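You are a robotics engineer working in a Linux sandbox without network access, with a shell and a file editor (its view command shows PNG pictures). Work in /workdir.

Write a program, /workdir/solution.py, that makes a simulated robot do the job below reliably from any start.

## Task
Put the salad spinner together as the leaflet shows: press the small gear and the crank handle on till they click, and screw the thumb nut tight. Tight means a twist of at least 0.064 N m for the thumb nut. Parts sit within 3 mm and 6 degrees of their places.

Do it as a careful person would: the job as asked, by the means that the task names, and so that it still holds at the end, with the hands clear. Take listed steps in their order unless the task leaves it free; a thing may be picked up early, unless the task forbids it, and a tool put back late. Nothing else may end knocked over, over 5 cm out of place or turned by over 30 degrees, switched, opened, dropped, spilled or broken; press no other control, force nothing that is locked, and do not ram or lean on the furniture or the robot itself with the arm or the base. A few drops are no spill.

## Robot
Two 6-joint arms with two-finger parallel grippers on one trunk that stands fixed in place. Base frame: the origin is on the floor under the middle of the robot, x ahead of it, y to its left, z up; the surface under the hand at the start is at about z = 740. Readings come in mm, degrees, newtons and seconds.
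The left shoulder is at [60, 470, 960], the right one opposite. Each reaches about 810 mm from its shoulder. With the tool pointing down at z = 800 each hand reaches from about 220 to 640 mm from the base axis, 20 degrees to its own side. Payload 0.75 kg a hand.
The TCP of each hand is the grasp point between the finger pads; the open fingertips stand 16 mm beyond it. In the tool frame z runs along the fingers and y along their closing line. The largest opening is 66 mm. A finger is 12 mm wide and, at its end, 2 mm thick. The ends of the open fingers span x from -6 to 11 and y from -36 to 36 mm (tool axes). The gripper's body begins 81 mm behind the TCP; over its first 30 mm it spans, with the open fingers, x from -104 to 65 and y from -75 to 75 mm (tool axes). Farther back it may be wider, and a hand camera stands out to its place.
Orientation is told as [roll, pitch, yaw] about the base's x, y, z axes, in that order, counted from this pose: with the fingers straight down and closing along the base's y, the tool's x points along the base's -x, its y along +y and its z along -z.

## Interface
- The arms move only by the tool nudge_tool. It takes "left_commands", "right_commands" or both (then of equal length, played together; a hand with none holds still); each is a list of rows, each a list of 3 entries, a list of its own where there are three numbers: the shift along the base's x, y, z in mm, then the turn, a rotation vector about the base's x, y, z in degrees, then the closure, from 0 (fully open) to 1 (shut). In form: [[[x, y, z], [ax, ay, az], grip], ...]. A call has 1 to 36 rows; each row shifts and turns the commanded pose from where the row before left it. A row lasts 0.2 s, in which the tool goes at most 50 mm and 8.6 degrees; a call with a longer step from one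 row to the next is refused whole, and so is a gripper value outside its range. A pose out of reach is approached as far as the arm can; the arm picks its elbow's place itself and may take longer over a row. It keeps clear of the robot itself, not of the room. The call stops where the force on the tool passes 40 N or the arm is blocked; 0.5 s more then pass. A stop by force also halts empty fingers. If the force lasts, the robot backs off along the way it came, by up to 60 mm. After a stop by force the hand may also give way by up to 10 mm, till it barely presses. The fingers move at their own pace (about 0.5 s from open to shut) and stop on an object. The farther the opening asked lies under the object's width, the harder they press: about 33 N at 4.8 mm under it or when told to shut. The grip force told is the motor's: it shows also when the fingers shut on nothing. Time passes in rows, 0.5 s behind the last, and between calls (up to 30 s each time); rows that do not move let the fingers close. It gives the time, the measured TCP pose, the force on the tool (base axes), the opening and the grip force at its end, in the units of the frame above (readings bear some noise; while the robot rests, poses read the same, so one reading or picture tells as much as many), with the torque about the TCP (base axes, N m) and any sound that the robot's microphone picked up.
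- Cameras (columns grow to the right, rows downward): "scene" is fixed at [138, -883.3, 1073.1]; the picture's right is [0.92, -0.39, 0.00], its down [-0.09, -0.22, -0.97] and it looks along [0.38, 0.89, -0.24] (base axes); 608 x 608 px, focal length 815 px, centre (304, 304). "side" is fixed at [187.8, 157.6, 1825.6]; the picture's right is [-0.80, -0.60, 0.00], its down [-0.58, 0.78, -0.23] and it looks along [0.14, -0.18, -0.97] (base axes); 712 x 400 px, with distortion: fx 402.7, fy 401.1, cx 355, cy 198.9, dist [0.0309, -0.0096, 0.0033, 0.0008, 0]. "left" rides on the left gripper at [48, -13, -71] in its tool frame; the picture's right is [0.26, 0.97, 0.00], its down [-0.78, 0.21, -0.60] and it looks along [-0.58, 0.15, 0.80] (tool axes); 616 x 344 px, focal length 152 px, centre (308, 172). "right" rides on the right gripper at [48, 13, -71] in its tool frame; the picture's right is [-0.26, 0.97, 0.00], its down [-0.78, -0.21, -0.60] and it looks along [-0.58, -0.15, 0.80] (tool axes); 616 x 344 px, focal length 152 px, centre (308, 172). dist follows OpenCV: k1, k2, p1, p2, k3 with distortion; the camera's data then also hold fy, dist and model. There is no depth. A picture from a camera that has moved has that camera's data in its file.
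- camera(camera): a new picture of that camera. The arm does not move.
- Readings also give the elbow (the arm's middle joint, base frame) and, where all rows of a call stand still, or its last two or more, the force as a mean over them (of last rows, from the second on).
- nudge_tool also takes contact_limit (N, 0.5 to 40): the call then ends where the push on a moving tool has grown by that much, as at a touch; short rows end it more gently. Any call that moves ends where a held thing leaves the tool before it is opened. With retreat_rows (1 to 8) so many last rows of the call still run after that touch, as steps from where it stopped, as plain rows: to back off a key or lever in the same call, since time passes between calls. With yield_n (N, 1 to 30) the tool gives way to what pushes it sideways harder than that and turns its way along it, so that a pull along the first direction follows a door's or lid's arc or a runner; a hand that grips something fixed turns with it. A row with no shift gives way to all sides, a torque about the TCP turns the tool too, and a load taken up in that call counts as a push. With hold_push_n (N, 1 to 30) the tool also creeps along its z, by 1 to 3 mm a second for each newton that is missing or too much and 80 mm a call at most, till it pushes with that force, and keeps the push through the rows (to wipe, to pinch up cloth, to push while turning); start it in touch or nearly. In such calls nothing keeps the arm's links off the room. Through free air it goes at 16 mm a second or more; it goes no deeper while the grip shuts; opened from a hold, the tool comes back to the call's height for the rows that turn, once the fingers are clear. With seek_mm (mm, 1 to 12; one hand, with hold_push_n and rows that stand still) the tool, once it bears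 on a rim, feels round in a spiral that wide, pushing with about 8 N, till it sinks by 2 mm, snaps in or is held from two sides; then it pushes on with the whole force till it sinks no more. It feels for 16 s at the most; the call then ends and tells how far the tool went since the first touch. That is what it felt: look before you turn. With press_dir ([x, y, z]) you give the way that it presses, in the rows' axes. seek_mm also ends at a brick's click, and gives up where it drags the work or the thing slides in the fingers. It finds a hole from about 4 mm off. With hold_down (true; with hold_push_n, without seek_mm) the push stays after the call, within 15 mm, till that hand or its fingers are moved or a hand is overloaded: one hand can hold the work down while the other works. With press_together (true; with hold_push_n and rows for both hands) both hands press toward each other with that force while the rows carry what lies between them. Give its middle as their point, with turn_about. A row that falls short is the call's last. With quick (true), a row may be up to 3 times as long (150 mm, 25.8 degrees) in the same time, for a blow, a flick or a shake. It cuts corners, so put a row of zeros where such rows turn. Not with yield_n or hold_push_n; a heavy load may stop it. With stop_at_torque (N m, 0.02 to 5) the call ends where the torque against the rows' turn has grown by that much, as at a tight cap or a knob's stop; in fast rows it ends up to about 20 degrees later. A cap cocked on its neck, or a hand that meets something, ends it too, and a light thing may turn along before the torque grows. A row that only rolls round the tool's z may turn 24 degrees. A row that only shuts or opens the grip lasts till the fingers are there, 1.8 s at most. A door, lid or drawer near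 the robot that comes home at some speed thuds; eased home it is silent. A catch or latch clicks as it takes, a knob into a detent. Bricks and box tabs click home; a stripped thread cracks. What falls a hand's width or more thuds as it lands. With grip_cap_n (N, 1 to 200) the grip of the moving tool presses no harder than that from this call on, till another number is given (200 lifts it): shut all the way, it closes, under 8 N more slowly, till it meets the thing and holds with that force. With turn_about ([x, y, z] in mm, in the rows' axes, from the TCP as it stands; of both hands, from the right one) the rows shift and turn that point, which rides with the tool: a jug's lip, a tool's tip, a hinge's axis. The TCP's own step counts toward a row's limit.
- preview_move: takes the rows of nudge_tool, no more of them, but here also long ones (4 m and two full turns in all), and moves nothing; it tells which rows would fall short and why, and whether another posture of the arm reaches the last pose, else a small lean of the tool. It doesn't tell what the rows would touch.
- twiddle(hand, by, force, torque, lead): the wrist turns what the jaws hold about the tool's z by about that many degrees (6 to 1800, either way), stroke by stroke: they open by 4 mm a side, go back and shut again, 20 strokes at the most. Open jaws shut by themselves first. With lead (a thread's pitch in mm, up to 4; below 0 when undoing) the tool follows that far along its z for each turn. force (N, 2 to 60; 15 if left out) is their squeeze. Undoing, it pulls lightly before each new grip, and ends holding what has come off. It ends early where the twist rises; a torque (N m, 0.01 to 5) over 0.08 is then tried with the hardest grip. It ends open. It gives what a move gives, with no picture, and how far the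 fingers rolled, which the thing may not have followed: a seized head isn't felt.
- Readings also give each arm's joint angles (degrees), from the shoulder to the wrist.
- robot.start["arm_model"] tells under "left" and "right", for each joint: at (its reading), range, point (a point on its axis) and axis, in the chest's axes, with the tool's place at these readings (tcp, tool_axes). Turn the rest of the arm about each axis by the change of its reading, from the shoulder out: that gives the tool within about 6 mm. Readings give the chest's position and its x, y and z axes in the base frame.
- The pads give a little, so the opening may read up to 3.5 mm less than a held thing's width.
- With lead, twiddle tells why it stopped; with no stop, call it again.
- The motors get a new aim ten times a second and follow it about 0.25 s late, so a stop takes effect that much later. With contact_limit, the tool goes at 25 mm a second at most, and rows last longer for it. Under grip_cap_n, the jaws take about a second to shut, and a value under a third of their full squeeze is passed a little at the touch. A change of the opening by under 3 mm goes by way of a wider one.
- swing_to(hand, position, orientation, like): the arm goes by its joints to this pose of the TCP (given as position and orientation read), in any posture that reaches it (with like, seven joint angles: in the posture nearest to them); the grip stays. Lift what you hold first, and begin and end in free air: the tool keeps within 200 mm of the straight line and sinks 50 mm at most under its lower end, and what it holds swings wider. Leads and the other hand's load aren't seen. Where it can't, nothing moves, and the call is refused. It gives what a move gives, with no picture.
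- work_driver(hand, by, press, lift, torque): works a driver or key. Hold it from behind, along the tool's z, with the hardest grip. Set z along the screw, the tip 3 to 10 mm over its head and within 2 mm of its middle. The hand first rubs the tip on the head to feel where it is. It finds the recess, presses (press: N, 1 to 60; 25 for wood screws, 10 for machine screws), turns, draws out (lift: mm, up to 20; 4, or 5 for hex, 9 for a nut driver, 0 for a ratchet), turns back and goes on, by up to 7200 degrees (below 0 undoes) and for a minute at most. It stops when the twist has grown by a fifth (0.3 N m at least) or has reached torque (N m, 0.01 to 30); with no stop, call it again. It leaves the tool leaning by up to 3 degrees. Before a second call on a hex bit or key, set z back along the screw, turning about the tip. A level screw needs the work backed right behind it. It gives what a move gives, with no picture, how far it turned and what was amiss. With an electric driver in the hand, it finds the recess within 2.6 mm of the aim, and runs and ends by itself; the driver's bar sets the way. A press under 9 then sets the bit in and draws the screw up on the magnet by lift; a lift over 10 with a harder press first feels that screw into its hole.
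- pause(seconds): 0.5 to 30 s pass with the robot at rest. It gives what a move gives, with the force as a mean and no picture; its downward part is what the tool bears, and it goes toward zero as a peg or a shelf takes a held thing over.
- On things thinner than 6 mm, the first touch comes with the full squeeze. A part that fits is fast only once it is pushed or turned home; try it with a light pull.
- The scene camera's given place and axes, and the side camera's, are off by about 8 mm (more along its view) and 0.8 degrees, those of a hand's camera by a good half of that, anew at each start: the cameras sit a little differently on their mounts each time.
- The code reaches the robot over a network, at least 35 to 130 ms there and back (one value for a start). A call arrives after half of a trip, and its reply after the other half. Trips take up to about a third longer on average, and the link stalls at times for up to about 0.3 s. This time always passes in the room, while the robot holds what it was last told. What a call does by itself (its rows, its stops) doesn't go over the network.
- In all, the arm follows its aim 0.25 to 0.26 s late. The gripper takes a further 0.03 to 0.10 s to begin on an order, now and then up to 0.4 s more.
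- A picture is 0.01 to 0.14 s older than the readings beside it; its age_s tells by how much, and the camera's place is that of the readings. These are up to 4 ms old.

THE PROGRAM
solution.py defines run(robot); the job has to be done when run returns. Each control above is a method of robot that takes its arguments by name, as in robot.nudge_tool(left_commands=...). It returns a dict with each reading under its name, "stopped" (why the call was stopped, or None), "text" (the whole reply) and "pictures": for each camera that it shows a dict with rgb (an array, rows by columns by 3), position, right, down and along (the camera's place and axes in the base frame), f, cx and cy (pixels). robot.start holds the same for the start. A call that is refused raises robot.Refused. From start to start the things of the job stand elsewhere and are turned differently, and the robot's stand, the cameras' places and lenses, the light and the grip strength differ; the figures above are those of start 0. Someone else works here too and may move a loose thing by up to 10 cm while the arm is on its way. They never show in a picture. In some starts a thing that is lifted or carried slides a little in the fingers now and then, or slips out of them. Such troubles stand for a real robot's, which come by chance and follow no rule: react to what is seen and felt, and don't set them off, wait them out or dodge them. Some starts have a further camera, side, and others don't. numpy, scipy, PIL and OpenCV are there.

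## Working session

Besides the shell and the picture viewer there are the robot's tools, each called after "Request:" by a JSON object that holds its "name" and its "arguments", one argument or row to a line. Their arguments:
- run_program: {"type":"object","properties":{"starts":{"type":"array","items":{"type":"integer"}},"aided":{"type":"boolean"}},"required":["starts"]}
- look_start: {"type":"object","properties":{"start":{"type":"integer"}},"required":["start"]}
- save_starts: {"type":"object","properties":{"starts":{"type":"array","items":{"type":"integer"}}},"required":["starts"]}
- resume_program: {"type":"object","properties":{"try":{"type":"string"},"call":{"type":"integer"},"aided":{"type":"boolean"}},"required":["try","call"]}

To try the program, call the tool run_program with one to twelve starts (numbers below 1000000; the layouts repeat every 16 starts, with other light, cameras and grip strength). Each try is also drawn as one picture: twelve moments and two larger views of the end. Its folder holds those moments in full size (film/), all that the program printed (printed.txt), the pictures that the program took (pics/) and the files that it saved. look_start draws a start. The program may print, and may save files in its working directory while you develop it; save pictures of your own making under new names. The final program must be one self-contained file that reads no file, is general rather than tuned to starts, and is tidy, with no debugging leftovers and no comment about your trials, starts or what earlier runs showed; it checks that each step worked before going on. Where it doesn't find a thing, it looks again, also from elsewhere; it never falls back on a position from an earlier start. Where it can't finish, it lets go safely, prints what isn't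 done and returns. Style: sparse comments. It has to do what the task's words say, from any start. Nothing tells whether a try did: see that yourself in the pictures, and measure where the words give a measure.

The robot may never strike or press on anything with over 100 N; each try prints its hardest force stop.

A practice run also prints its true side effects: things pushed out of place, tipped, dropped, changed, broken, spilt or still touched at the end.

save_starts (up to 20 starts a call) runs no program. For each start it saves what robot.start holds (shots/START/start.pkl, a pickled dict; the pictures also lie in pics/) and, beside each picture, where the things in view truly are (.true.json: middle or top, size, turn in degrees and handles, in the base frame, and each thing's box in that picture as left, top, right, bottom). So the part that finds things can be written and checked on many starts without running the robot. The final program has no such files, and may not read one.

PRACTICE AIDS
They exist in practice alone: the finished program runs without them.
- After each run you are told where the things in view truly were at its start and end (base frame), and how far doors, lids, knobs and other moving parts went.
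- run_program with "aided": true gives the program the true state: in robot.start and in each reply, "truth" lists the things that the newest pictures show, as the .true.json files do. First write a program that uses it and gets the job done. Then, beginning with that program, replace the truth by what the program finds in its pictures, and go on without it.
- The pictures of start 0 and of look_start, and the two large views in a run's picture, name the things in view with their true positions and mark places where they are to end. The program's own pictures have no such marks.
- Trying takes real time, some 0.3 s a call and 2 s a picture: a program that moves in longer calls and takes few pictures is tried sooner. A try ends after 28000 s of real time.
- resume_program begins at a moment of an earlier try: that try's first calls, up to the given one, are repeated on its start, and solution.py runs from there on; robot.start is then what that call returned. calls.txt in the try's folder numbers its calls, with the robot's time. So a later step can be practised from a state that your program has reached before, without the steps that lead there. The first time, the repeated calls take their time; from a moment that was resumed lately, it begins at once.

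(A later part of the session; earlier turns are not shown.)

Request:
{"name": "run_program", "arguments": {
  "starts": [236,237,238,239,240,241,242,243,244,245,246,247]
}}

```text
start 236: the program ran to its end; ended at 463 s after 401 calls; force stops 0; side effects: none; picture: runs/078_start236/film.png
truly, at the start (base frame, mm): spinner bowl middle [576.0, -24.0, 783.0], turned 75.0 degrees; spinner basket middle [411.0, 311.0, 776.0], turned -84.0 degrees; drive disc middle [575.0, 223.0, 766.0], turned -84.0 degrees; spinner lid middle [572.0, -279.0, 772.0], turned 64.0 degrees; crank wheel middle [395.0, -375.0, 762.0], turned -90.0 degrees; small gear middle [349.0, 4.0, 747.0], turned -31.0 degrees; thumb nut middle [298.0, -390.0, 747.0], turned 70.0 degrees; crank handle middle [297.0, -229.0, 755.0], turned -166.0 degrees; black parts tray middle [490.0, -305.0, 746.0], turned -90.0 degrees; green napkin middle [497.0, -636.0, 758.0]; grey parts tray middle [491.0, 269.0, 746.0], turned -84.0 degrees
truly, at the end (base frame, mm): spinner bowl middle [369.0, 3.0, 783.0], turned 81.0 degrees; spinner basket middle [370.0, 2.0, 781.0], turned -108.0 degrees; drive disc middle [369.0, 2.0, 829.0], turned -109.0 degrees; spinner lid middle [368.0, 1.0, 847.0], turned -129.0 degrees; crank wheel middle [330.0, -45.0, 859.0], turned -127.0 degrees; small gear middle [369.0, 2.0, 848.0], turned -27.0 degrees; thumb nut middle [336.0, -38.0, 870.0], turned 101.0 degrees; crank handle middle [307.0, -76.0, 878.0], turned -154.0 degrees; black parts tray middle [490.0, -305.0, 746.0], turned -90.0 degrees; grey parts tray middle [491.0, 269.0, 746.0], turned -84.0 degrees; green napkin middle [497.0, -636.0, 758.0]
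The salad spinner is put together.

start 237: the program ran to its end; ended at 471 s after 399 calls; force stops 0; side effects: none; picture: runs/078_start237/film.png
truly, at the start (base frame, mm): spinner bowl middle [514.0, 110.0, 783.0], turned 91.0 degrees; spinner basket middle [355.0, 461.0, 776.0], turned -89.0 degrees; drive disc middle [510.0, 360.0, 766.0], turned -89.0 degrees; spinner lid middle [502.0, -110.0, 771.0], turned -90.0 degrees; crank wheel middle [367.0, -272.0, 762.0], turned -96.0 degrees; small gear middle [300.0, -42.0, 751.0], turned -7.0 degrees; thumb nut middle [538.0, -237.0, 751.0], turned 136.0 degrees; crank handle middle [286.0, -175.0, 759.0], turned -105.0 degrees; black parts tray middle [440.0, -155.0, 746.0], turned -90.0 degrees; grey parts tray middle [431.0, 413.0, 746.0], turned -89.0 degrees
truly, at the end (base frame, mm): spinner bowl middle [351.0, 79.0, 783.0], turned 90.0 degrees; spinner basket middle [351.0, 79.0, 781.0], turned -139.0 degrees; drive disc middle [350.0, 79.0, 829.0], turned -124.0 degrees; spinner lid middle [350.0, 78.0, 847.0], turned -117.0 degrees; crank wheel middle [322.0, 25.0, 859.0], turned -123.0 degrees; small gear middle [350.0, 79.0, 848.0], turned 64.0 degrees; thumb nut middle [327.0, 33.0, 870.0], turned 172.0 degrees; crank handle middle [301.0, -8.0, 878.0], turned 144.0 degrees; grey parts tray middle [431.0, 413.0, 746.0], turned -89.0 degrees; black parts tray middle [444.0, -156.0, 746.0], turned -91.0 degrees; green napkin middle [448.0, -486.0, 758.0]
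The salad spinner is put together.

start 238: the program ran to its end; ended at 449 s after 398 calls; force stops 0; side effects: none; picture: runs/078_start238/film.png
truly, at the start (base frame, mm): spinner bowl middle [486.0, 50.0, 783.0], turned -173.0 degrees; spinner basket middle [475.0, 373.0, 776.0], turned -84.0 degrees; drive disc middle [638.0, 285.0, 766.0], turned -84.0 degrees; spinner lid middle [606.0, -231.0, 771.0], turned -85.0 degrees; crank wheel middle [445.0, -325.0, 762.0], turned -90.0 degrees; small gear middle [446.0, -80.0, 747.0], turned 88.0 degrees; thumb nut middle [349.0, -287.0, 747.0], turned 167.0 degrees; crank handle middle [491.0, -450.0, 755.0], turned -14.0 degrees; black parts tray middle [540.0, -255.0, 746.0], turned -90.0 degrees; grey parts tray middle [555.0, 331.0, 746.0], turned -84.0 degrees
truly, at the end (base frame, mm): spinner bowl middle [414.0, 2.0, 783.0], turned -166.0 degrees; spinner basket middle [415.0, 1.0, 781.0], turned -122.0 degrees; drive disc middle [415.0, 1.0, 829.0], turned -114.0 degrees; spinner lid middle [416.0, 1.0, 847.0], turned -140.0 degrees; crank wheel middle [369.0, -37.0, 859.0], turned -144.0 degrees; small gear middle [415.0, 1.0, 848.0], turned 72.0 degrees; thumb nut middle [377.0, -31.0, 870.0], turned -178.0 degrees; crank handle middle [338.0, -59.0, 878.0], turned 40.0 degrees; black parts tray middle [540.0, -255.0, 746.0], turned -90.0 degrees; grey parts tray middle [555.0, 331.0, 746.0], turned -84.0 degrees; green napkin middle [547.0, -586.0, 758.0]
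The salad spinner is put together.

start 239: the program ran to its end; ended at 468 s after 387 calls; force stops 0; side effects: none; picture: runs/078_start239/film.png
truly, at the start (base frame, mm): spinner bowl middle [512.0, 53.0, 783.0], turned 179.0 degrees; spinner basket middle [375.0, 384.0, 776.0], turned -96.0 degrees; drive disc middle [516.0, 264.0, 766.0], turned -96.0 degrees; spinner lid middle [491.0, -214.0, 771.0], turned -87.0 degrees; crank wheel middle [332.0, -299.0, 762.0], turned -51.0 degrees; small gear middle [510.0, -364.0, 751.0], turned 118.0 degrees; thumb nut middle [269.0, 54.0, 747.0], turned -4.0 degrees; crank handle middle [417.0, -396.0, 759.0], turned 115.0 degrees; grey parts tray middle [444.0, 326.0, 746.0], turned -96.0 degrees; black parts tray middle [432.0, -262.0, 746.0], turned -87.0 degrees
truly, at the end (base frame, mm): spinner bowl middle [355.0, -4.0, 783.0], turned 174.0 degrees; spinner basket middle [354.0, -4.0, 781.0], turned -138.0 degrees; drive disc middle [354.0, -4.0, 829.0], turned -95.0 degrees; spinner lid middle [354.0, -5.0, 847.0], turned -128.0 degrees; crank wheel middle [318.0, -53.0, 859.0], turned -125.0 degrees; small gear middle [354.0, -4.0, 848.0], turned -143.0 degrees; thumb nut middle [323.0, -45.0, 870.0], turned 41.0 degrees; crank handle middle [296.0, -84.0, 878.0], turned -111.0 degrees; grey parts tray middle [444.0, 326.0, 746.0], turned -96.0 degrees; black parts tray middle [431.0, -262.0, 746.0], turned -87.0 degrees; green napkin middle [447.0, -586.0, 758.0]
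The salad spinner is put together.

start 240: the program ran to its end; ended at 510 s after 442 calls; force stops 0; side effects: none; picture: runs/078_start240/film.png
truly, at the start (base frame, mm): spinner bowl middle [516.0, -25.0, 783.0], turned 6.0 degrees; spinner basket middle [367.0, 336.0, 776.0], turned -89.0 degrees; drive disc middle [521.0, 232.0, 766.0], turned -89.0 degrees; spinner lid middle [497.0, -257.0, 771.0], turned -91.0 degrees; crank wheel middle [304.0, -365.0, 762.0], turned 93.0 degrees; small gear middle [381.0, 18.0, 747.0], turned -8.0 degrees; thumb nut middle [266.0, 21.0, 747.0], turned -18.0 degrees; crank handle middle [389.0, -103.0, 755.0], turned -173.0 degrees; black parts tray middle [434.0, -300.0, 746.0], turned -91.0 degrees; grey parts tray middle [443.0, 286.0, 746.0], turned -89.0 degrees
truly, at the end (base frame, mm): spinner bowl middle [372.0, 3.0, 783.0], turned 7.0 degrees; spinner basket middle [372.0, 3.0, 781.0], turned -122.0 degrees; drive disc middle [372.0, 2.0, 829.0], turned -117.0 degrees; spinner lid middle [371.0, 2.0, 847.0], turned -132.0 degrees; crank wheel middle [330.0, -42.0, 859.0], turned -137.0 degrees; small gear middle [372.0, 2.0, 848.0], turned 51.0 degrees; thumb nut middle [337.0, -36.0, 870.0], turned 14.0 degrees; crank handle middle [302.0, -69.0, 878.0], turned -163.0 degrees; black parts tray middle [434.0, -300.0, 746.0], turned -91.0 degrees; grey parts tray middle [443.0, 286.0, 746.0], turned -89.0 degrees; green napkin middle [448.0, -636.0, 758.0]
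The salad spinner is put together.

start 241: the program ran to its end; ended at 451 s after 392 calls; force stops 0; side effects: none; picture: runs/078_start241/film.png
truly, at the start (base frame, mm): spinner bowl middle [465.0, 35.0, 783.0], turned -90.0 degrees; spinner basket middle [353.0, 382.0, 776.0], turned -89.0 degrees; drive disc middle [508.0, 280.0, 766.0], turned -89.0 degrees; spinner lid middle [502.0, -210.0, 771.0], turned -90.0 degrees; crank wheel middle [321.0, -307.0, 762.0], turned 27.0 degrees; small gear middle [314.0, -216.0, 751.0], turned -148.0 degrees; thumb nut middle [330.0, -70.0, 747.0], turned -135.0 degrees; crank handle middle [391.0, -416.0, 755.0], turned -20.0 degrees; black parts tray middle [440.0, -255.0, 746.0], turned -90.0 degrees; grey parts tray middle [429.0, 334.0, 746.0], turned -89.0 degrees
truly, at the end (base frame, mm): spinner bowl middle [370.0, -2.0, 783.0], turned -89.0 degrees; spinner basket middle [370.0, -2.0, 781.0], turned -128.0 degrees; drive disc middle [371.0, -2.0, 829.0], turned -128.0 degrees; spinner lid middle [371.0, -1.0, 847.0], turned -131.0 degrees; crank wheel middle [332.0, -47.0, 859.0], turned -134.0 degrees; small gear middle [371.0, -2.0, 848.0], turned 130.0 degrees; thumb nut middle [338.0, -40.0, 870.0], turned -139.0 degrees; crank handle middle [305.0, -74.0, 878.0], turned 29.0 degrees; grey parts tray middle [429.0, 334.0, 746.0], turned -89.0 degrees; black parts tray middle [440.0, -255.0, 746.0], turned -90.0 degrees; green napkin middle [448.0, -586.0, 758.0]
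The salad spinner is put together.

start 242: the program ran to its end; ended at 488 s after 420 calls; force stops 0; side effects: none; picture: runs/078_start242/film.png
truly, at the start (base frame, mm): spinner bowl middle [555.0, 84.0, 783.0], turned -99.0 degrees; spinner basket middle [423.0, 420.0, 776.0], turned -88.0 degrees; drive disc middle [580.0, 321.0, 766.0], turned -88.0 degrees; spinner lid middle [552.0, -160.0, 771.0], turned -90.0 degrees; crank wheel middle [388.0, -316.0, 762.0], turned -17.0 degrees; small gear middle [365.0, 28.0, 747.0], turned -134.0 degrees; thumb nut middle [291.0, -65.0, 747.0], turned 2.0 degrees; crank handle middle [290.0, -222.0, 755.0], turned -103.0 degrees; black parts tray middle [490.0, -205.0, 746.0], turned -90.0 degrees
truly, at the end (base frame, mm): spinner bowl middle [356.0, 31.0, 783.0], turned -98.0 degrees; spinner basket middle [356.0, 31.0, 781.0], turned -133.0 degrees; drive disc middle [356.0, 31.0, 829.0], turned -129.0 degrees; spinner lid middle [356.0, 30.0, 847.0], turned -129.0 degrees; crank wheel middle [318.0, -16.0, 859.0], turned -131.0 degrees; small gear middle [356.0, 31.0, 848.0], turned -134.0 degrees; thumb nut middle [324.0, -9.0, 870.0], turned 84.0 degrees; crank handle middle [292.0, -45.0, 878.0], turned -88.0 degrees; grey parts tray middle [500.0, 373.0, 746.0], turned -88.0 degrees; black parts tray middle [490.0, -205.0, 746.0], turned -90.0 degrees; green napkin middle [497.0, -536.0, 758.0]
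The salad spinner is put together.

start 243: the program ran to its end; ended at 433 s after 375 calls; force stops 0; side effects: none; picture: runs/078_start243/film.png
truly, at the start (base frame, mm): spinner bowl middle [445.0, 73.0, 783.0], turned -105.0 degrees; spinner basket middle [426.0, 444.0, 776.0], turned -98.0 degrees; drive disc middle [562.0, 318.0, 766.0], turned -98.0 degrees; spinner lid middle [552.0, -160.0, 771.0], turned -90.0 degrees; crank wheel middle [377.0, -290.0, 762.0], turned 84.0 degrees; small gear middle [423.0, -117.0, 751.0], turned 126.0 degrees; thumb nut middle [516.0, -333.0, 751.0], turned -117.0 degrees; crank handle middle [560.0, -287.0, 759.0], turned 79.0 degrees; black parts tray middle [490.0, -205.0, 746.0], turned -90.0 degrees; grey parts tray middle [493.0, 384.0, 746.0], turned -98.0 degrees
truly, at the end (base frame, mm): spinner bowl middle [365.0, 24.0, 783.0], turned -109.0 degrees; spinner basket middle [365.0, 24.0, 781.0], turned -156.0 degrees; drive disc middle [365.0, 23.0, 829.0], turned -146.0 degrees; spinner lid middle [365.0, 23.0, 847.0], turned -134.0 degrees; crank wheel middle [323.0, -21.0, 859.0], turned -129.0 degrees; small gear middle [365.0, 23.0, 848.0], turned 113.0 degrees; thumb nut middle [329.0, -14.0, 870.0], turned 12.0 degrees; crank handle middle [299.0, -51.0, 878.0], turned 119.0 degrees; grey parts tray middle [493.0, 384.0, 746.0], turned -98.0 degrees; black parts tray middle [490.0, -205.0, 746.0], turned -90.0 degrees; green napkin middle [497.0, -536.0, 758.0]
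The salad spinner is put together.

start 244: the program ran to its end; ended at 473 s after 387 calls; force stops 0; side effects: none; picture: runs/078_start244/film.png
truly, at the start (base frame, mm): spinner bowl middle [420.0, -29.0, 783.0], turned 83.0 degrees; spinner basket middle [429.0, 288.0, 776.0], turned -89.0 degrees; drive disc middle [584.0, 187.0, 766.0], turned -89.0 degrees; spinner lid middle [552.0, -310.0, 771.0], turned -90.0 degrees; crank wheel middle [372.0, -429.0, 762.0], turned 149.0 degrees; small gear middle [306.0, -170.0, 747.0], turned -55.0 degrees; thumb nut middle [422.0, -301.0, 751.0], turned -22.0 degrees; crank handle middle [334.0, -263.0, 759.0], turned -91.0 degrees; black parts tray middle [490.0, -355.0, 746.0], turned -90.0 degrees; grey parts tray middle [505.0, 240.0, 746.0], turned -89.0 degrees
truly, at the end (base frame, mm): spinner bowl middle [361.0, -1.0, 783.0], turned 86.0 degrees; spinner basket middle [362.0, -1.0, 781.0], turned -118.0 degrees; drive disc middle [360.0, -1.0, 829.0], turned -118.0 degrees; spinner lid middle [360.0, -2.0, 847.0], turned -126.0 degrees; crank wheel middle [324.0, -50.0, 859.0], turned -127.0 degrees; small gear middle [360.0, -1.0, 848.0], turned -49.0 degrees; thumb nut middle [330.0, -43.0, 870.0], turned 8.0 degrees; crank handle middle [301.0, -81.0, 878.0], turned -99.0 degrees; black parts tray middle [490.0, -355.0, 746.0], turned -90.0 degrees; grey parts tray middle [505.0, 240.0, 746.0], turned -89.0 degrees
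The salad spinner is put together.

start 245: the program ran to its end; ended at 472 s after 421 calls; force stops 0; side effects: none; picture: runs/078_start245/film.png
truly, at the start (base frame, mm): spinner bowl middle [515.0, -15.0, 783.0], turned -90.0 degrees; spinner basket middle [440.0, 305.0, 776.0], turned -93.0 degrees; drive disc middle [586.0, 192.0, 766.0], turned -93.0 degrees; spinner lid middle [552.0, -260.0, 771.0], turned -90.0 degrees; crank wheel middle [382.0, -359.0, 762.0], turned -7.0 degrees; small gear middle [365.0, 42.0, 747.0], turned 97.0 degrees; thumb nut middle [377.0, -127.0, 747.0], turned 94.0 degrees; crank handle middle [333.0, -274.0, 759.0], turned 179.0 degrees; grey parts tray middle [511.0, 251.0, 746.0], turned -93.0 degrees; black parts tray middle [490.0, -305.0, 746.0], turned -90.0 degrees
truly, at the end (base frame, mm): spinner bowl middle [357.0, 3.0, 783.0], turned -87.0 degrees; spinner basket middle [357.0, 2.0, 781.0], turned -117.0 degrees; drive disc middle [357.0, 3.0, 829.0], turned -78.0 degrees; spinner lid middle [357.0, 4.0, 847.0], turned -134.0 degrees; crank wheel middle [314.0, -38.0, 859.0], turned -138.0 degrees; small gear middle [357.0, 3.0, 848.0], turned 131.0 degrees; thumb nut middle [321.0, -32.0, 870.0], turned 85.0 degrees; crank handle middle [286.0, -64.0, 878.0], turned 154.0 degrees; black parts tray middle [490.0, -304.0, 746.0], turned -90.0 degrees; grey parts tray middle [511.0, 251.0, 746.0], turned -93.0 degrees; green napkin middle [497.0, -636.0, 758.0]
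The salad spinner is put together.

start 246: the program ran to its end; ended at 465 s after 378 calls; force stops 0; side effects: none; picture: runs/078_start246/film.png
truly, at the start (base frame, mm): spinner bowl middle [438.0, 41.0, 783.0], turned -95.0 degrees; spinner basket middle [481.0, 384.0, 776.0], turned -93.0 degrees; drive disc middle [628.0, 270.0, 766.0], turned -93.0 degrees; spinner lid middle [612.0, -194.0, 772.0], turned -179.0 degrees; crank wheel middle [548.0, -439.0, 759.0], turned 70.0 degrees; small gear middle [413.0, -134.0, 751.0], turned 110.0 degrees; thumb nut middle [470.0, -276.0, 751.0], turned 93.0 degrees; crank handle middle [489.0, -140.0, 759.0], turned 122.0 degrees; black parts tray middle [544.0, -255.0, 746.0], turned -90.0 degrees; green napkin middle [547.0, -586.0, 758.0]; grey parts tray middle [553.0, 330.0, 746.0], turned -93.0 degrees
truly, at the end (base frame, mm): spinner bowl middle [393.0, -6.0, 783.0], turned -97.0 degrees; spinner basket middle [393.0, -6.0, 781.0], turned -134.0 degrees; drive disc middle [393.0, -6.0, 829.0], turned -125.0 degrees; spinner lid middle [393.0, -7.0, 847.0], turned -127.0 degrees; crank wheel middle [356.0, -55.0, 859.0], turned -132.0 degrees; small gear middle [393.0, -6.0, 848.0], turned 85.0 degrees; thumb nut middle [362.0, -48.0, 870.0], turned 121.0 degrees; crank handle middle [330.0, -83.0, 878.0], turned 139.0 degrees; black parts tray middle [550.0, -255.0, 746.0], turned -90.0 degrees; grey parts tray middle [553.0, 330.0, 746.0], turned -93.0 degrees; green napkin middle [547.0, -586.0, 758.0]
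The salad spinner is put together.

start 247: the program ran to its end; ended at 1127 s after 1200 calls; force stops 0; side effects: none; picture: runs/078_start247/film.png
truly, at the start (base frame, mm): spinner bowl middle [519.0, 132.0, 783.0], turned -84.0 degrees; spinner basket middle [428.0, 493.0, 776.0], turned -93.0 degrees; drive disc middle [574.0, 379.0, 766.0], turned -93.0 degrees; spinner lid middle [553.0, -98.0, 771.0], turned -92.0 degrees; crank wheel middle [390.0, -200.0, 762.0], turned 84.0 degrees; small gear middle [320.0, 231.0, 747.0], turned -152.0 degrees; thumb nut middle [347.0, -80.0, 751.0], turned 165.0 degrees; crank handle middle [604.0, -217.0, 759.0], turned 73.0 degrees; black parts tray middle [490.0, -141.0, 746.0], turned -92.0 degrees; grey parts tray middle [500.0, 439.0, 746.0], turned -93.0 degrees
truly, at the end (base frame, mm): spinner bowl middle [358.0, 107.0, 783.0], turned -86.0 degrees; spinner basket middle [359.0, 107.0, 781.0], turned -147.0 degrees; drive disc middle [359.0, 107.0, 829.0], turned -83.0 degrees; spinner lid middle [359.0, 108.0, 847.0], turned -126.0 degrees; crank wheel middle [464.0, -187.0, 763.0], turned -145.0 degrees; small gear middle [359.0, 107.0, 848.0], turned -159.0 degrees; thumb nut middle [347.0, -80.0, 751.0], turned 165.0 degrees; crank handle middle [604.0, -217.0, 759.0], turned 73.0 degrees; grey parts tray middle [500.0, 439.0, 746.0], turned -93.0 degrees; black parts tray middle [490.0, -141.0, 746.0], turned -92.0 degrees; green napkin middle [498.0, -486.0, 758.0]
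Trouble: the wheel does not go on.
Trouble: the wheel does not go on.
Trouble: the wheel does not go on.
Trouble: the wheel does not go on.
Trouble: the wheel does not go on.
Trouble: the wheel does not go on.
Trouble: the wheel does not go on.
Trouble: the wheel does not go on.
Not done: put the crank wheel on; put the thumb nut on; screw the thumb nut tight; turn the crank into reach; press the crank handle on
```

```bash
cd /workdir && ls runs | tail -15 && ls runs/078_start247 && cat runs/078_start247/printed.txt | head -50 && wc -l src/*
```

```text
077_start188
077_start189
077_start190
078_start236
078_start237
078_start238
078_start239
078_start240
078_start241
078_start242
078_start243
078_start244
078_start245
078_start246
078_start247
calls.txt
film
film.png
pics
printed.txt
solution.py
Trouble: the wheel does not go on.
Trouble: the wheel does not go on.
Trouble: the wheel does not go on.
Trouble: the wheel does not go on.
Trouble: the wheel does not go on.
Trouble: the wheel does not go on.
Trouble: the wheel does not go on.
Trouble: the wheel does not go on.
Not done: put the crank wheel on; put the thumb nut on; screw the thumb nut tight; turn the crank into reach; press the crank handle on
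  116 src/10_geometry.py
  175 src/20_vision.py
  117 src/30_shapes.py
  193 src/35_find.py
  273 src/40_arm.py
  858 src/50_job.py
 1732 total
```

```bash
cd /workdir && cat src/50_job.py
```

```text
# ---------------------------------------------------------------- the table

class Table:
    """A map of where the bare top shows, where it ends and where the trays stand."""

    CORNER, SIZE, STEP = np.array([160.0, -640.0]), (150, 320), 4.0

    def __init__(self, views, parts):
        self.cells = np.dstack([*(np.indices(self.SIZE) * self.STEP + self.CORNER[:, None, None]), np.zeros(self.SIZE)])
        wood = self.mosaic(views, lambda view: view.colour("wood"))
        covered = (wood < 0.5) & (self.distance(parts["bowl"].p) > 78)
        self.tray = cv2.morphologyEx(covered.astype(np.uint8), cv2.MORPH_OPEN, np.ones((21, 21), np.uint8))
        self.margin = sum(cv2.distanceTransform(m, cv2.DIST_L2, 5) for m in (self.tray, 1 - self.tray)) * self.STEP
        self.front = min(pose.p[0] - FACES[name][0] for name, pose in parts.items())
        light, x = self.mosaic(views, lambda view: view.rgb @ view.arm.gain)[:, 110:220] + 1, self.cells[:-6, 0, 0]
        darker = x[(np.median(light[:-6] / light[6:], 1) < 0.85) & (x < self.front)]
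        self.edge = max(darker, default=self.front)

    def mosaic(self, views, layer):
        return np.max([view.from_above(layer(view) * view.clear(), TABLE, self.CORNER, self.SIZE, self.STEP)
                       for view in views], 0)

    def distance(self, p):
        return np.linalg.norm(self.cells - flat(p), axis=2)

    def cell(self, p):
        return np.unravel_index(np.argmin(self.distance(p)), self.SIZE)

    def height(self, p):
        return TABLE + 4.0 * self.tray[self.cell(p)]

    def rims(self, p):
        """The trays' rims near p, as upright cylinders: x, y, radius, top."""
        cells = self.cells[(self.tray > 0) & (self.margin <= self.STEP) & (self.distance(p) < 70)]
        return np.c_[cells[:, :2], np.tile([4.0, TABLE + 12], (len(cells), 1))]

    def best(self, cost, what):
        if not np.isfinite(cost.min()):
            raise Failed(f"there is no free place for the {what}")
        p = self.cells[np.unravel_index(np.argmin(cost), self.SIZE)]
        return flat(p, self.height(p))


# ---------------------------------------------------------------- the job

HEIGHTS = {"bowl": 86, "basket": 64, "disc": 44, "lid": 54, "gear": 14, "wheel": 37, "nut": 14, "handle": 30}
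WIDTHS = {"basket": 24, "disc": 10.5, "lid": 29, "gear": 31, "wheel": 20.5, "nut": 25.7, "handle": 22}
# how high over a part's underside the fingertips stay
TIPS = {"basket": 14, "disc": 11, "lid": 10.5, "gear": 2, "wheel": 10, "nut": 3.5, "handle": 12}
# where a fallen part is gripped, off and along its axis, and how far beyond the TCP
FALLEN_GRIPS = {"gear": (0, 5, 11), "wheel": (PIN, 21, 8), "nut": (0, 8.5, 11), "handle": (0, 23, 8)}
SMALL = ("gear", "wheel", "nut", "handle")
# what a part goes on, how far off its axis, the heights at which it enters and sits, what it may lack, the push
Seat = namedtuple("Seat", "parent x entry home slack force")
SEATS = {
    "basket": Seat("bowl", 0, 25, 9, 5.0, 4), "disc": Seat("basket", 0, 64, 58, 3.0, 4),
    "lid": Seat("disc", 0, 44, 13, 3.5, 4), "gear": Seat("lid", 0, 31, 21, 2.5, 16),
    "wheel": Seat("lid", STUD, 54, 21, 3.0, 4), "nut": Seat("wheel", 0, 33, 30, 1.5, 4),
    "handle": Seat("wheel", PIN, 37, 22, 2.5, 16),
}
CLICKS = ("gear", "handle")
FREE_STROKES = 6  # of 300 degrees, after which the nut nears the end of its thread


def tool_frame(yaw, lean):
    return spin(yaw) @ rot([0, -lean, 0]) @ DOWN


def tool_yaw(R):
    return heading(R[:, 1]) - 90


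def placed(name, pose):
    return [pose.p + solid @ pose.R.T for solid in SHAPES[name].solids]


def stud_error(p, R):
    """How far the stud of a lid in that pose points past the right shoulder."""
    return wrap(heading(shoulder("right") - p) - heading(R[:, 0]))


def clearance(points, cylinders):
    """How near the points come to each of these upright cylinders: x, y, radius, top."""
    sideways = np.linalg.norm(points[:, None, :2] - cylinders[:, :2], axis=2) - cylinders[:, 2]
    return np.maximum(sideways, points[:, None, 2] - cylinders[:, 3]).min(0)


def elbow_room(offset):
    """By how much the gripper clears the spinner and its crank when it picks something at that offset from it."""
    offset, crank = offset[..., :2], 60 * unit([-0.55, -0.83])
    return np.minimum(np.linalg.norm(offset, axis=-1) - 145, np.linalg.norm(offset - crank, axis=-1) - 135)


def astride(p, R):
    """Where a leaning tool stands round the nut, with no fingertip lower than an upright tool's at p."""
    return p - 15 * (UP + R[:, 2]) + 19 * abs(R[2, 1]) * UP


def gripper_points(width):
    body = np.mgrid[-104:66:13, -75:76:15, -141:-80:30].reshape(3, -1).T
    camera = np.mgrid[35:66:15, -30:31:15, -62:-61].reshape(3, -1).T
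    fingers = [(a + (b - a) * t) for s in finger_solids(width) for a, b in zip(s[:4], s[4:]) for t in (0, 0.2, 0.5)]
    return np.vstack([body, camera, fingers])


class Job:
    def __init__(self, robot):
        self.link = Link(robot)
        self.arms = {side: Arm(self.link, side) for side in SIDE}
        self.calibration = Calibration(self.arms.values())
        self.parts, self.mounted, self.views = {}, ["bowl"], []
        self.doubted, self.carriers, self.blocked, self.strokes = set(), {}, {}, 0
        self.table, self.spot = None, np.array([390.0, 0.0, TABLE])
        self.beyond_pin = deque([1.7, 2.9, 3.6, 2.9, 0.7])  # where to aim the handle, whose push tips the pin outward

    @property
    def ceiling(self):
        """The height at which a part or the fingertips pass over everything."""
        return max([TABLE + HEIGHTS["bowl"]] + [pose.p[2] + HEIGHTS[name] for name, pose in self.parts.items()]) + 30

    # ------------------------------------------------------------ looking round

    def park(self, arm):
        rest = np.array([300.0, self.spot[1] + 350.0 * SIDE[arm.side], 1000.0])
        if norm(arm.pose[0] - rest) > 40:
            arm.closure = 0.0
            arm.travel(rest, tool_frame(heading(self.spot - rest), 0), self.ceiling + 40, 45.0)

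    def other(self, side):
        return self.arms["left" if side == "right" else "right"]

    def take(self, side):
        """That arm, with the other one out of its way."""
        self.park(self.other(side))
        return self.arms[side]

    def nearest(self, p):
        return self.take(min(SIDE, key=lambda side: norm(shoulder(side) - p)))

    def lean_for(self, arm, p, reach=REACH):
        """How far the tool has to lean away from the shoulder to get to p."""
        yaw = heading(p - arm.shoulder)
        return next((a for a in range(41) if arm.stretch(p, tool_frame(yaw, a)) < reach), 41)

    def look_from(self, arm, p, height=0.0):
        p = flat(p, max(height, self.ceiling + 10))
        R = tool_frame(heading(p - arm.shoulder), min(self.lean_for(arm, p), 30))
        arm.closure = 0.0
        arm.travel(arm.drawn_in(p, R), R, p[2], 45.0)
        return arm.look()

    def set_up_cameras(self):
        self.views = []
        for side, arm in self.arms.items():
            views = [arm.look()]
            arm.bias += views[0].read[0] - arm.read("position")
            for x in (500, 320):
                arm.travel(np.array([x, 240.0 * SIDE[side], 1000.0]), DOWN, 960.0, 45.0)
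                views.append(arm.look())
            arm.lens = calibrate_lens(side, views)
            for view in views:
                view.place().maps.clear()
            arm.gain = white_balance(views[-1])
            for view in views:
                view.maps.clear()
            self.views += views

    def survey(self):
        self.set_up_cameras()
        self.calibration.sightings, close = [], []
        for view in self.views:
            for name in ("lid", "disc"):
                pose = detect(view, name)
                if pose and pose.score > 0.7:
                    self.calibration.add(view, name, pose, TABLE + 4, name)
        self.calibration.update()
        self.find_in_survey()
        for side, name in (("left", "disc"), ("right", "lid")):
            arm, group = self.take(side), name
            for back in (70, -30):
                p = (self.parts.get(name) or self.search(name)).p
                view = self.look_from(arm, p - back * unit(flat(p - arm.shoulder)))
                pose = detect(view, name, near=p, within=130)
                if pose:
                    group += " moved" * (norm(flat(pose.p - p)) > 18)
                    self.calibration.add(view, name, pose, TABLE + 4, group)
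                    self.parts[name] = pose
            close.append(view)
            self.calibration.update()
        self.find_in_survey()
        for name in FACES:
            if name not in self.parts:
                self.search(name)
        for view in close:
            self.review(view.place(), view.p)
        self.table = Table(self.views, self.parts)

    def taken_up(self, name):
        """Where a loose part can't be, since a large one stands there."""
        return [(pose.p, 85) for other, pose in self.parts.items() if name in SMALL and other not in SMALL]

    def find_in_survey(self):
        for name in FACES:
            found = [(pose.score / (1 + (norm(flat(pose.p - view.eye)) / 400) ** 2), pose) for view in self.views
                     for pose in [detect(view.place(), name, avoid=self.taken_up(name))] if pose]
            if found:
                self.parts[name] = max(found, key=lambda c: c[0])[1]

    def review(self, view, about):
        """Notes where the loose parts round that place have been moved to; tells whether any was."""
        moved = False
        for name, old in self.parts.items():
            if name not in self.mounted + [view.arm.holds] and norm(flat(old.p - about)) < FACES[name][0] + 210:
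                pose = detect(view, name, near=old.p, within=115, avoid=self.taken_up(name), known=old.R)
                if pose and pose.score > 0.4 and norm(flat(pose.p - old.p)) > 35:
                    self.parts[name], moved = pose, True
        return moved

    def level_of(self, name):
        """The height of a mounted part's underside."""
        return TABLE if name == "bowl" else self.level_of(SEATS[name].parent) + SEATS[name].home

    def search(self, name):
        """Looks for the part all over the table, beginning where it was last."""
        places = [np.array([x, y, 0.0]) for y in (-420, -220, 0, 220, 420) for x in (340, 500)]
        last = self.parts[name].p if name in self.parts else places[2]
        levels = [(self.level_of(name), ())] if name in self.mounted else [(TABLE + 2, self.taken_up(name))]
        if "lid" in self.mounted and name not in self.mounted:
            levels.append((self.level_of("lid") + 9, [(self.entry(name), 6)]))
        found, least = [], 0.3 if name in SMALL and name not in self.mounted else 0.5
        for place in [last] + sorted(places, key=lambda p: norm(flat(p - last))):
            view = self.look_from(self.nearest(place), place, levels[0][0] + 178)
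            for level, avoid in levels:
                pose = detect(view, name, level, place, 260, avoid, least=least)
                if pose and (level < TABLE + 15 or norm(flat(pose.p - self.parts["bowl"].p)) < 130):
                    found.append(pose)
            if any(pose.support > 0.5 for pose in found):
                break
        if not found:
            raise Failed(f"the {name} is nowhere to be seen")
        self.parts[name] = max(found, key=lambda pose: (pose.support > 0.5, pose.score))
        return self.parts[name]

    def inspect(self, arm, name):
        """A close look with the open hand at a part of the spinner; what is mounted is taken to have moved along."""
        for _ in range(3):
            old = self.parts[name].p
            view = self.look_from(self.take(arm.side), old - 15 * unit(flat(old - arm.shoulder)))
            pose = detect(view, name, self.level_of(name), old, 130, known=self.parts[name].R) or self.search(name)
            for other in self.mounted:
                self.parts[other].p = self.parts[other].p + flat(pose.p - old) * (self.parts[other] is not pose)
            self.parts[name] = pose
            if norm(flat(pose.p - old)) < 25:
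                if name == "wheel":
                    self.find_middle(view, pose.p)
                return view
        raise Failed(f"the {name} can't be seen from close by")

    def find_middle(self, view, stud):
        """Notes where the spinner stands under its stud, for the lid turns easily."""
        lid = detect(view, "lid", self.level_of("lid"), stud, STUD + 20)
        if lid and abs(norm(flat(stud - lid.p)) - STUD) < 4:
            self.parts["lid"].R = spin(heading(stud - lid.p))
            for name in ("bowl", "basket", "disc", "lid", "gear"):
                self.parts[name].p = flat(lid.p, self.parts[name].p[2])

    # ------------------------------------------------------------ picking up and setting down

    def obstacles(self, name):
        found = [(*pose.p[:2], 92 if other == "bowl" else FACES[other][0] + 3,
                  pose.p[2] + {"lid": 10, "disc": 11, "wheel": 22}.get(other, HEIGHTS[other]))
                 for other, pose in self.parts.items() if other != name]
        pegs = [(*self.parts[other].at(x)[:2], 6, self.parts[other].p[2] + HEIGHTS[other])
                for other, x in (("disc", 0), ("lid", STUD), ("wheel", PIN)) if other != name]
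        return np.array(found + pegs)

    def grasps(self, arm, name, lean):
        """Ways to take the part, as cost and tool's pose. A standing one is taken with at least that lean."""
        pose = self.parts[name]
        if lies(pose):
            x, z, depth = FALLEN_GRIPS[name]
            ways = [(0, -35), *product((0, 180), (0, 15, 30))]
            if on_its_head(name, pose):
                z, ways = min(z, 19), product(range(0, 360, 45), (-35,))
            for turn, tilt in ways:
                R = tool_frame(heading(pose.R[:, 0 if name == "wheel" else 2]) + turn, tilt)
                yield (tilt + 35) * 2, pose.at(x, z) - R @ [3, 0, depth], R
            return
        tipped = swing(UP, pose.R[:, 2]) if tilt_of(pose.R) > 3 else np.eye(3)
        middle, span, ways = heading(pose.p - arm.shoulder), 150, {0: 0.0}
        if name in ("lid", "wheel"):
            middle, span = heading(-pose.R[:, 0]), 20
        if name == "lid":
            inward = heading(arm.shoulder - self.spot)
            ways = {back: abs(stud_error(self.spot, spin(inward + back))) for back in (0, 180)}
        for turn, back in product(range(-span, span + 1, 10), ways):
            tilt = lean
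            while tilt < 41:
                R = tool_frame(middle + turn + back, tilt)
                low = min((R @ [x, 0, 15.65])[2] for x in (-1, 8.65))
                p, R = pose.p + tipped @ flat(-R @ [2.5, 0, 10], TIPS[name] - low), tipped @ R
                if arm.stretch(p + 40 * UP, R) < REACH:
                    yield tilt + abs(turn) / span * 3 + ways[back], p, R
                    tilt += 7 if name in SMALL else 40
< truncated lines 307-555 >
...e(self, before):
        """How much of the bowl's foot differs from an earlier picture of the idle hand."""
        now, bowl = before.arm.look(), self.parts["bowl"].p
        foot = np.vstack([turned((r, 0), (r, 20)) for r in range(56, 100, 4)])
        foot = now.pixels(bowl + foot[foot @ unit(flat(now.eye - bowl)) > 15])

        def hues(view):
            layers = [view.sample(gaussian_filter(layer, 1) + 15, foot) for layer in np.moveaxis(view.rgb, 2, 0)]
            return np.diff(np.log(layers), axis=0)

        change = hues(before) - hues(now)
        return np.mean(np.linalg.norm(change - np.median(change, 1)[:, None], axis=0) > 0.09)

    def measure(self, arm):
        """Looks at the held part and at what it goes on; gives how high it stands over its seat."""
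        view, name = arm.look(), arm.holds
        seat = SEATS[name]
        part, parent = self.measure_held(arm, view), self.parts[seat.parent]
        if name == "handle":
            view.hide(view.hidden + placed("nut", Pose(parent.at(0, 22))))
        if name in SMALL:
            turn = 3.0 if seat.parent == "wheel" else 0.01
            pose = fit(SHAPES[seat.parent], view, parent, (6, 3, 2, 1.5), (4, 4, 2), 1.0, turn)
            if pose.support > 0.35:
                self.parts[seat.parent] = parent = pose
            elif part.p[2] > self.entry(name)[2] + (18 if pose.support > 0.15 else 4):
                raise Failed(f"the {seat.parent} is not where it was")
        gap = part.p[2] - parent.at(seat.x, seat.home)[2]
        unseen = not part.support and (name in SMALL or gap > seat.entry - seat.home)
        if unseen or gap < -6 or name == "handle" and tilt_of(part.R) > 14:
            raise Failed(f"the {name} sits askew in the fingers")
        return gap

    def lid_under_handle(self, arm, lid):
        view = arm.look()
        view.hide(placed("handle", arm.part_pose()) + placed("wheel", self.parts["wheel"]))
        guesses = [Pose(lid.p + shift, lid.R) for shift in [0] + [5 * toward(a) for a in range(0, 360, 90)]]
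        return max((fit(SHAPES["lid"], view, guess, (8, 4, 2, 1.5), (4, 4, 4), 4.0) for guess in guesses),
                   key=lambda pose: pose.support)

    def press_on_pin(self, arm, p, Q):
        """Feeds the handle bit by bit past the pin's top at p, then on till it clicks. False if it catches there."""
        level = self.lid_under_handle(arm, self.parts["lid"])
        for depth in (0, 4):
            left = arm.push(*arm.tool_pose(p - depth * UP, Q), 0.0)
            lid = self.lid_under_handle(arm, level)
            tips = lid.support < 0.7 * level.support or tilt_of(lid.R) > 3.2
            if self.link.snapped:
                return True
            if tips or left > 2.5:
                self.beyond_pin.rotate(-1)
                return False
        arm.push(*arm.tool_pose(flat(arm.part_pose().p, p[2] - 20), Q), SEATS["handle"].force)
        if not self.link.snapped:
            raise Failed("the handle does not click on")
        return True

    def insert(self, arm, name, Q):
        """Brings the held part down on its seat; where it catches, tries again a little to the side."""
        seat = SEATS[name]
        depth, self.link.snapped = seat.entry - seat.home, False
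        out = unit(flat(self.entry(name) - arm.shoulder))
        across, stride = np.cross(UP, out), 1.3 if name in SMALL else 3.0
        for a, b in [(0, 0), (0, 0), (-1, 0), (1, 0), (0, 1), (0, -1), *product((1.5, -1.5), repeat=2)]:
            target = lambda: self.entry(name) + stride * (a * out + b * across)
            above = arm.tool_pose(target() + (10 if name == "handle" else 8) * UP, Q)
            if arm.stretch(*above) > REACH + 15:
                raise Failed(f"the {name} sits askew in the fingers")
            arm.lower(*above)
            if self.measure(arm) > depth:
                arm.aim(arm.held.p, target(), 0.55 if name in ("nut", "handle") else 0.8)
            arm.dip(max(arm.part_pose().p[2] - target()[2], 0) + 3)
            if name == "handle":
                if self.press_on_pin(arm, target(), Q):
                    return
                arm.rise(22, 5.0)
                self.measure(arm)
                continue
            home = target() - (depth + 5) * UP
            arm.push(*arm.tool_pose(home, Q), 0.0)
            if name in CLICKS and self.link.snapped:
                return
            gap = self.measure(arm)
            if gap < depth - 2 or gap < seat.slack:
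                arm.push(*arm.tool_pose(flat(arm.part_pose().p, home[2]), Q), seat.force)
                if name in CLICKS and self.link.snapped:
                    return
                gap = self.measure(arm) if gap > seat.slack else gap
            if gap < seat.slack:
                return
            if name == "wheel" and gap < 13:
                Q = spin(wrap(heading(Q[:, 0]) + 4 - heading(self.entry(name) - self.parts["gear"].p), 12)
                         + heading(self.entry(name) - self.parts["gear"].p))
            arm.rise(max(depth - gap, 0) + (9 if name == "nut" else 16), 5.0)
        raise Failed(f"the {name} does not go on")

    def seated(self, arm, name):
        """Looks whether the part sits in its place."""
        seat = SEATS[name]
        home = self.parts[seat.parent].at(seat.x, seat.home)
        view = self.look_from(arm, home - 15 * unit(flat(home - arm.shoulder)))
        pose = detect(view, name, home[2], home, 45, known=self.parts[name].R)
        if pose is None:
            return False
        self.parts[name] = pose
        off = 25 if name in ("basket", "lid") else 7  # these two only sink when centred, and may take the bowl along
        return norm(flat(pose.p - home)) < off and pose.p[2] - home[2] < seat.slack + 1.5 and tilt_of(pose.R) < 4

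    def press_home(self, arm, name):
        """Presses on the part's top with the shut fingers."""
        if self.seated(arm, name):
            R, top = arm.pose[1], self.parts[name].at(0, HEIGHTS[name])
            p = top - R @ [3.8, 0, 15.65]
            arm.closure = 1.0
            arm.travel(p + 25 * UP, R, 0.0, 15.0)
            arm.lower(p + 4 * UP, R)
            arm.push(p - 8 * UP, R, 28.0, 3.0)
            arm.rise(35)

    def put_on(self, name):
        if name in self.carriers and name not in self.mounted and self.seated(self.take(self.carriers[name]), name):
            return self.mounted.append(name)
        arm, lean, needed = self.choose_arm(name, self.entry(name))
        if name in SMALL and needed > max(lean + 8, 20):
            self.set_aside(name)
            arm, lean, _ = self.choose_arm(name, self.entry(name))
        covers = name not in SMALL and norm(flat(self.parts[name].p - self.parts["bowl"].p)) < 60
        view = self.inspect(arm, name if covers else SEATS[name].parent)
        if name == "basket" and norm(flat(self.parts["bowl"].p - self.spot)) > 30:
            self.make_room()
            view = self.inspect(self.take(arm.side), "bowl")
        if name == "wheel":
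            gear = detect(view, "gear", self.level_of("gear"), self.parts["lid"].p, 20)
            self.parts["gear"] = gear or self.parts["gear"]
        before, target = None, self.entry(name)
        if name not in SMALL:
            before, self.carriers[name] = self.other(arm.side).look(), arm.side
        self.pick(arm, name, self.lean_for(arm, target + 35 * UP, REACH - 15))
        if lies(self.parts[name]):
            raise Failed(f"the {name} has fallen over")
        if name == "wheel":
            Q = self.meshing_turn(target)
        else:
            Q = self.lid_turn(arm, target) if name == "lid" else self.level_turn(arm, target)
        self.carry(arm, target + 25 * UP if name in SMALL else flat(target, self.ceiling), Q)
        self.measure(arm)
        if before and name not in self.doubted and self.bowl_change(before) > 0.16:
            self.doubted.add(name)
            raise Failed("the spinner seems to have been moved")
        self.insert(arm, name, Q)
        self.release(arm)
        if name in CLICKS and not self.link.snapped:
            self.press_home(arm, name)
        seated = self.seated(arm, name)
        if not (self.link.snapped if name in CLICKS else seated):
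            raise Failed(f"the {name} is not home")
        self.mounted += [name] * (name not in self.mounted)

    def turn_lid(self):
        """Puts the lid on anew if its stud points away from the right arm."""
        for _ in range(3):
            if abs(stud_error(self.parts["lid"].p, self.parts["lid"].R)) > 50:
                self.put_on("lid")

    # ------------------------------------------------------------ the thumb nut

    def find_nut(self, view):
        wheel = self.parts["wheel"]
        nut = detect(view, "nut", min(self.parts["nut"].p[2], wheel.p[2] + 27), wheel.p, 40)
        if nut is None:
            raise Failed("the nut is not on the stud")
        self.parts["nut"] = nut
        return flat(nut.p, wheel.p[2] + 43)

    def reach_round_nut(self, arm, p, R):
        arm.closure = 1 - 38 / OPEN
        arm.travel(astride(p, R) + 35 * UP, R, 0.0)
        if not arm.lower(astride(p, R) + UP, R):
            raise Failed("the fingers don't get round the nut")
        arm.send([arm.joints])

    def pinch_nut(self, arm, force):
        arm.grip(0, grip_cap_n=force)
        return abs(arm.width - WIDTHS["nut"]) < 2.5

    def swing_lid(self, point, side):
        """Turns the lid, pushing the nut with the open fingers, till that point over it faces that shoulder."""
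        arm = self.nearest(self.parts["lid"].p)
        angle = wrap(heading(shoulder(side) - self.parts["lid"].p) - heading(point - self.parts["lid"].p))
        p = self.find_nut(self.inspect(arm, "wheel"))
        middle = flat(self.parts["lid"].p, p[2])
        arc = [(a, middle + spin(a) @ (p - middle)) for a in np.linspace(0, angle, int(abs(angle) / 15) + 2)]
        lean = max(self.lean_for(arm, q + 35 * UP, REACH - 20) for _, q in arc)
        R = rot(lean * unit(np.cross(p - arm.shoulder, UP))) @ tool_frame(heading(middle - p), 0)
        self.reach_round_nut(arm, p, R)
        for a, q in arc[1:]:
            arm.move(astride(q, R @ spin(-a)), R @ spin(-a), 5.0)
        self.parts["wheel"].p = flat(arc[-1][1], self.parts["wheel"].p[2])
        arm.rise(35)
        self.find_nut(self.inspect(arm, "wheel"))

    def face_nut(self):
        """The arm that is nearest to the nut, and where its tool has to stand."""
        arm = self.nearest(self.parts["nut"].p)
        p, R = arm.pose
        arm.swing_to(arm.drawn_in(p + 30 * UP, R), R)
        return arm, self.find_nut(self.inspect(arm, "wheel"))

    def turn_till_tight(self, arm, free):
        """Small turns at the thread's end, bearing down so that the spinner stays put. free is the idle torque."""
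        p, R = arm.pose
        arm.move(p - 4 * UP, R)
        twists = []
        for _ in range(12):
            arm.roll(2.5)
            twists.append(arm.read("torque")[2] - free)
            tight = twists[-1] > 0.22 or sum(twists[-2:]) > 0.32
            if tight:
                break
        arm.send([arm.joints])
        return tight or sorted(twists)[-3] > 0.11

    def screw_nut(self):
        arm, p = self.face_nut()
        least, side = min((norm(flat(self.parts["lid"].p - shoulder(side))) - STUD, side) for side in SIDE)
        if norm(flat(p - arm.shoulder)) > max(UPRIGHT_REACH, least + 8):
            self.swing_lid(p, side)
            arm, p = self.face_nut()
        self.reach_round_nut(arm, p, tool_frame(heading(p - arm.shoulder) + 150, 0))
        free, tight = [0.0], False
        for _ in range(14):
            if not self.pinch_nut(arm, 15):
                break
            stopped = arm.roll(150 - arm.twist, 20.0 if self.strokes < FREE_STROKES else 9.0, stop_at_torque=0.08)
            self.strokes += 1
            free += [] if stopped else [arm.read("torque")[2]]
            arm.grip(37)
            miss = p - arm.pose[0]
            if stopped and abs(miss[2]) < 7:
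                arm.roll(min(100 - arm.twist, 0))
                with suppress(Failed):  # the fingers may hide it
                    p = self.find_nut(arm.look())
                arm.aim(np.zeros(3), flat(p, arm.pose[0][2]), 1.2)
                tight = self.pinch_nut(arm, 20) and self.turn_till_tight(arm, np.median(free))
            if stopped or np.abs(miss).max() > 7:
                break
            arm.play_rows([(0.6 * miss * (np.abs(miss) > [1.5, 1.5, 2.0]), np.zeros(3))])
            arm.roll(-150 - arm.twist)
        arm.grip(38, grip_cap_n=200)
        arm.rise(35)
        self.find_nut(self.inspect(arm, "wheel"))
        if not tight or self.parts["nut"].p[2] - self.parts["wheel"].p[2] > 26.5:
            raise Failed("the nut is not tight")

    def turn_crank(self):
        for _ in range(2):
            if self.lean_for(self.arms["right"], self.entry("handle") + 35 * UP, REACH - 15) > 22:
                self.swing_lid(self.entry("handle"), "right")

    # ------------------------------------------------------------ the whole job

    def let_go(self):
        """Sets down what a hand still holds, and draws the hands up."""
        for arm in self.arms.values():
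            name = arm.holds
            if name and arm.width > 0.5 * WIDTHS[name]:
                arm.rise(max(self.ceiling - arm.part_pose().p[2], 0), 8.0)
                self.put_aside(arm)
            elif arm.pose[0][2] < self.ceiling - 10:
                arm.grip(min(arm.width + 14, OPEN), grip_cap_n=200)
                arm.rise(self.ceiling + 10 - arm.pose[0][2])
            arm.holds = None

    def attempt(self, step, tries=8):
        for _ in range(tries):
            try:
                self.let_go()
                step()
                return True
            except Failed as trouble:
                print(f"Trouble: {trouble}.")
        return False

    def steps(self):
        put = lambda name: lambda: self.put_on(name)
        return [("find the parts", self.survey), ("set the bowl in reach", self.make_room),
                ("put the basket in", put("basket")), ("put the drive disc on", put("disc")),
                ("put the lid on", put("lid")), ("turn the lid's stud into reach", self.turn_lid),
                ("press the small gear on", put("gear")), ("put the crank wheel on", put("wheel")),
                ("put the thumb nut on", put("nut")), ("screw the thumb nut tight", self.screw_nut),
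                ("turn the crank into reach", self.turn_crank), ("press the crank handle on", put("handle"))]

    def clear_hands(self):
        for arm in self.arms.values():
            self.park(arm)


def run(robot):
    job = Job(robot)
    steps = job.steps()
    while steps and job.attempt(steps[0][1]):
        steps.pop(0)
    job.attempt(job.clear_hands)
    print("Not done: " + "; ".join(words for words, _ in steps) if steps else "The salad spinner is put together.")
```

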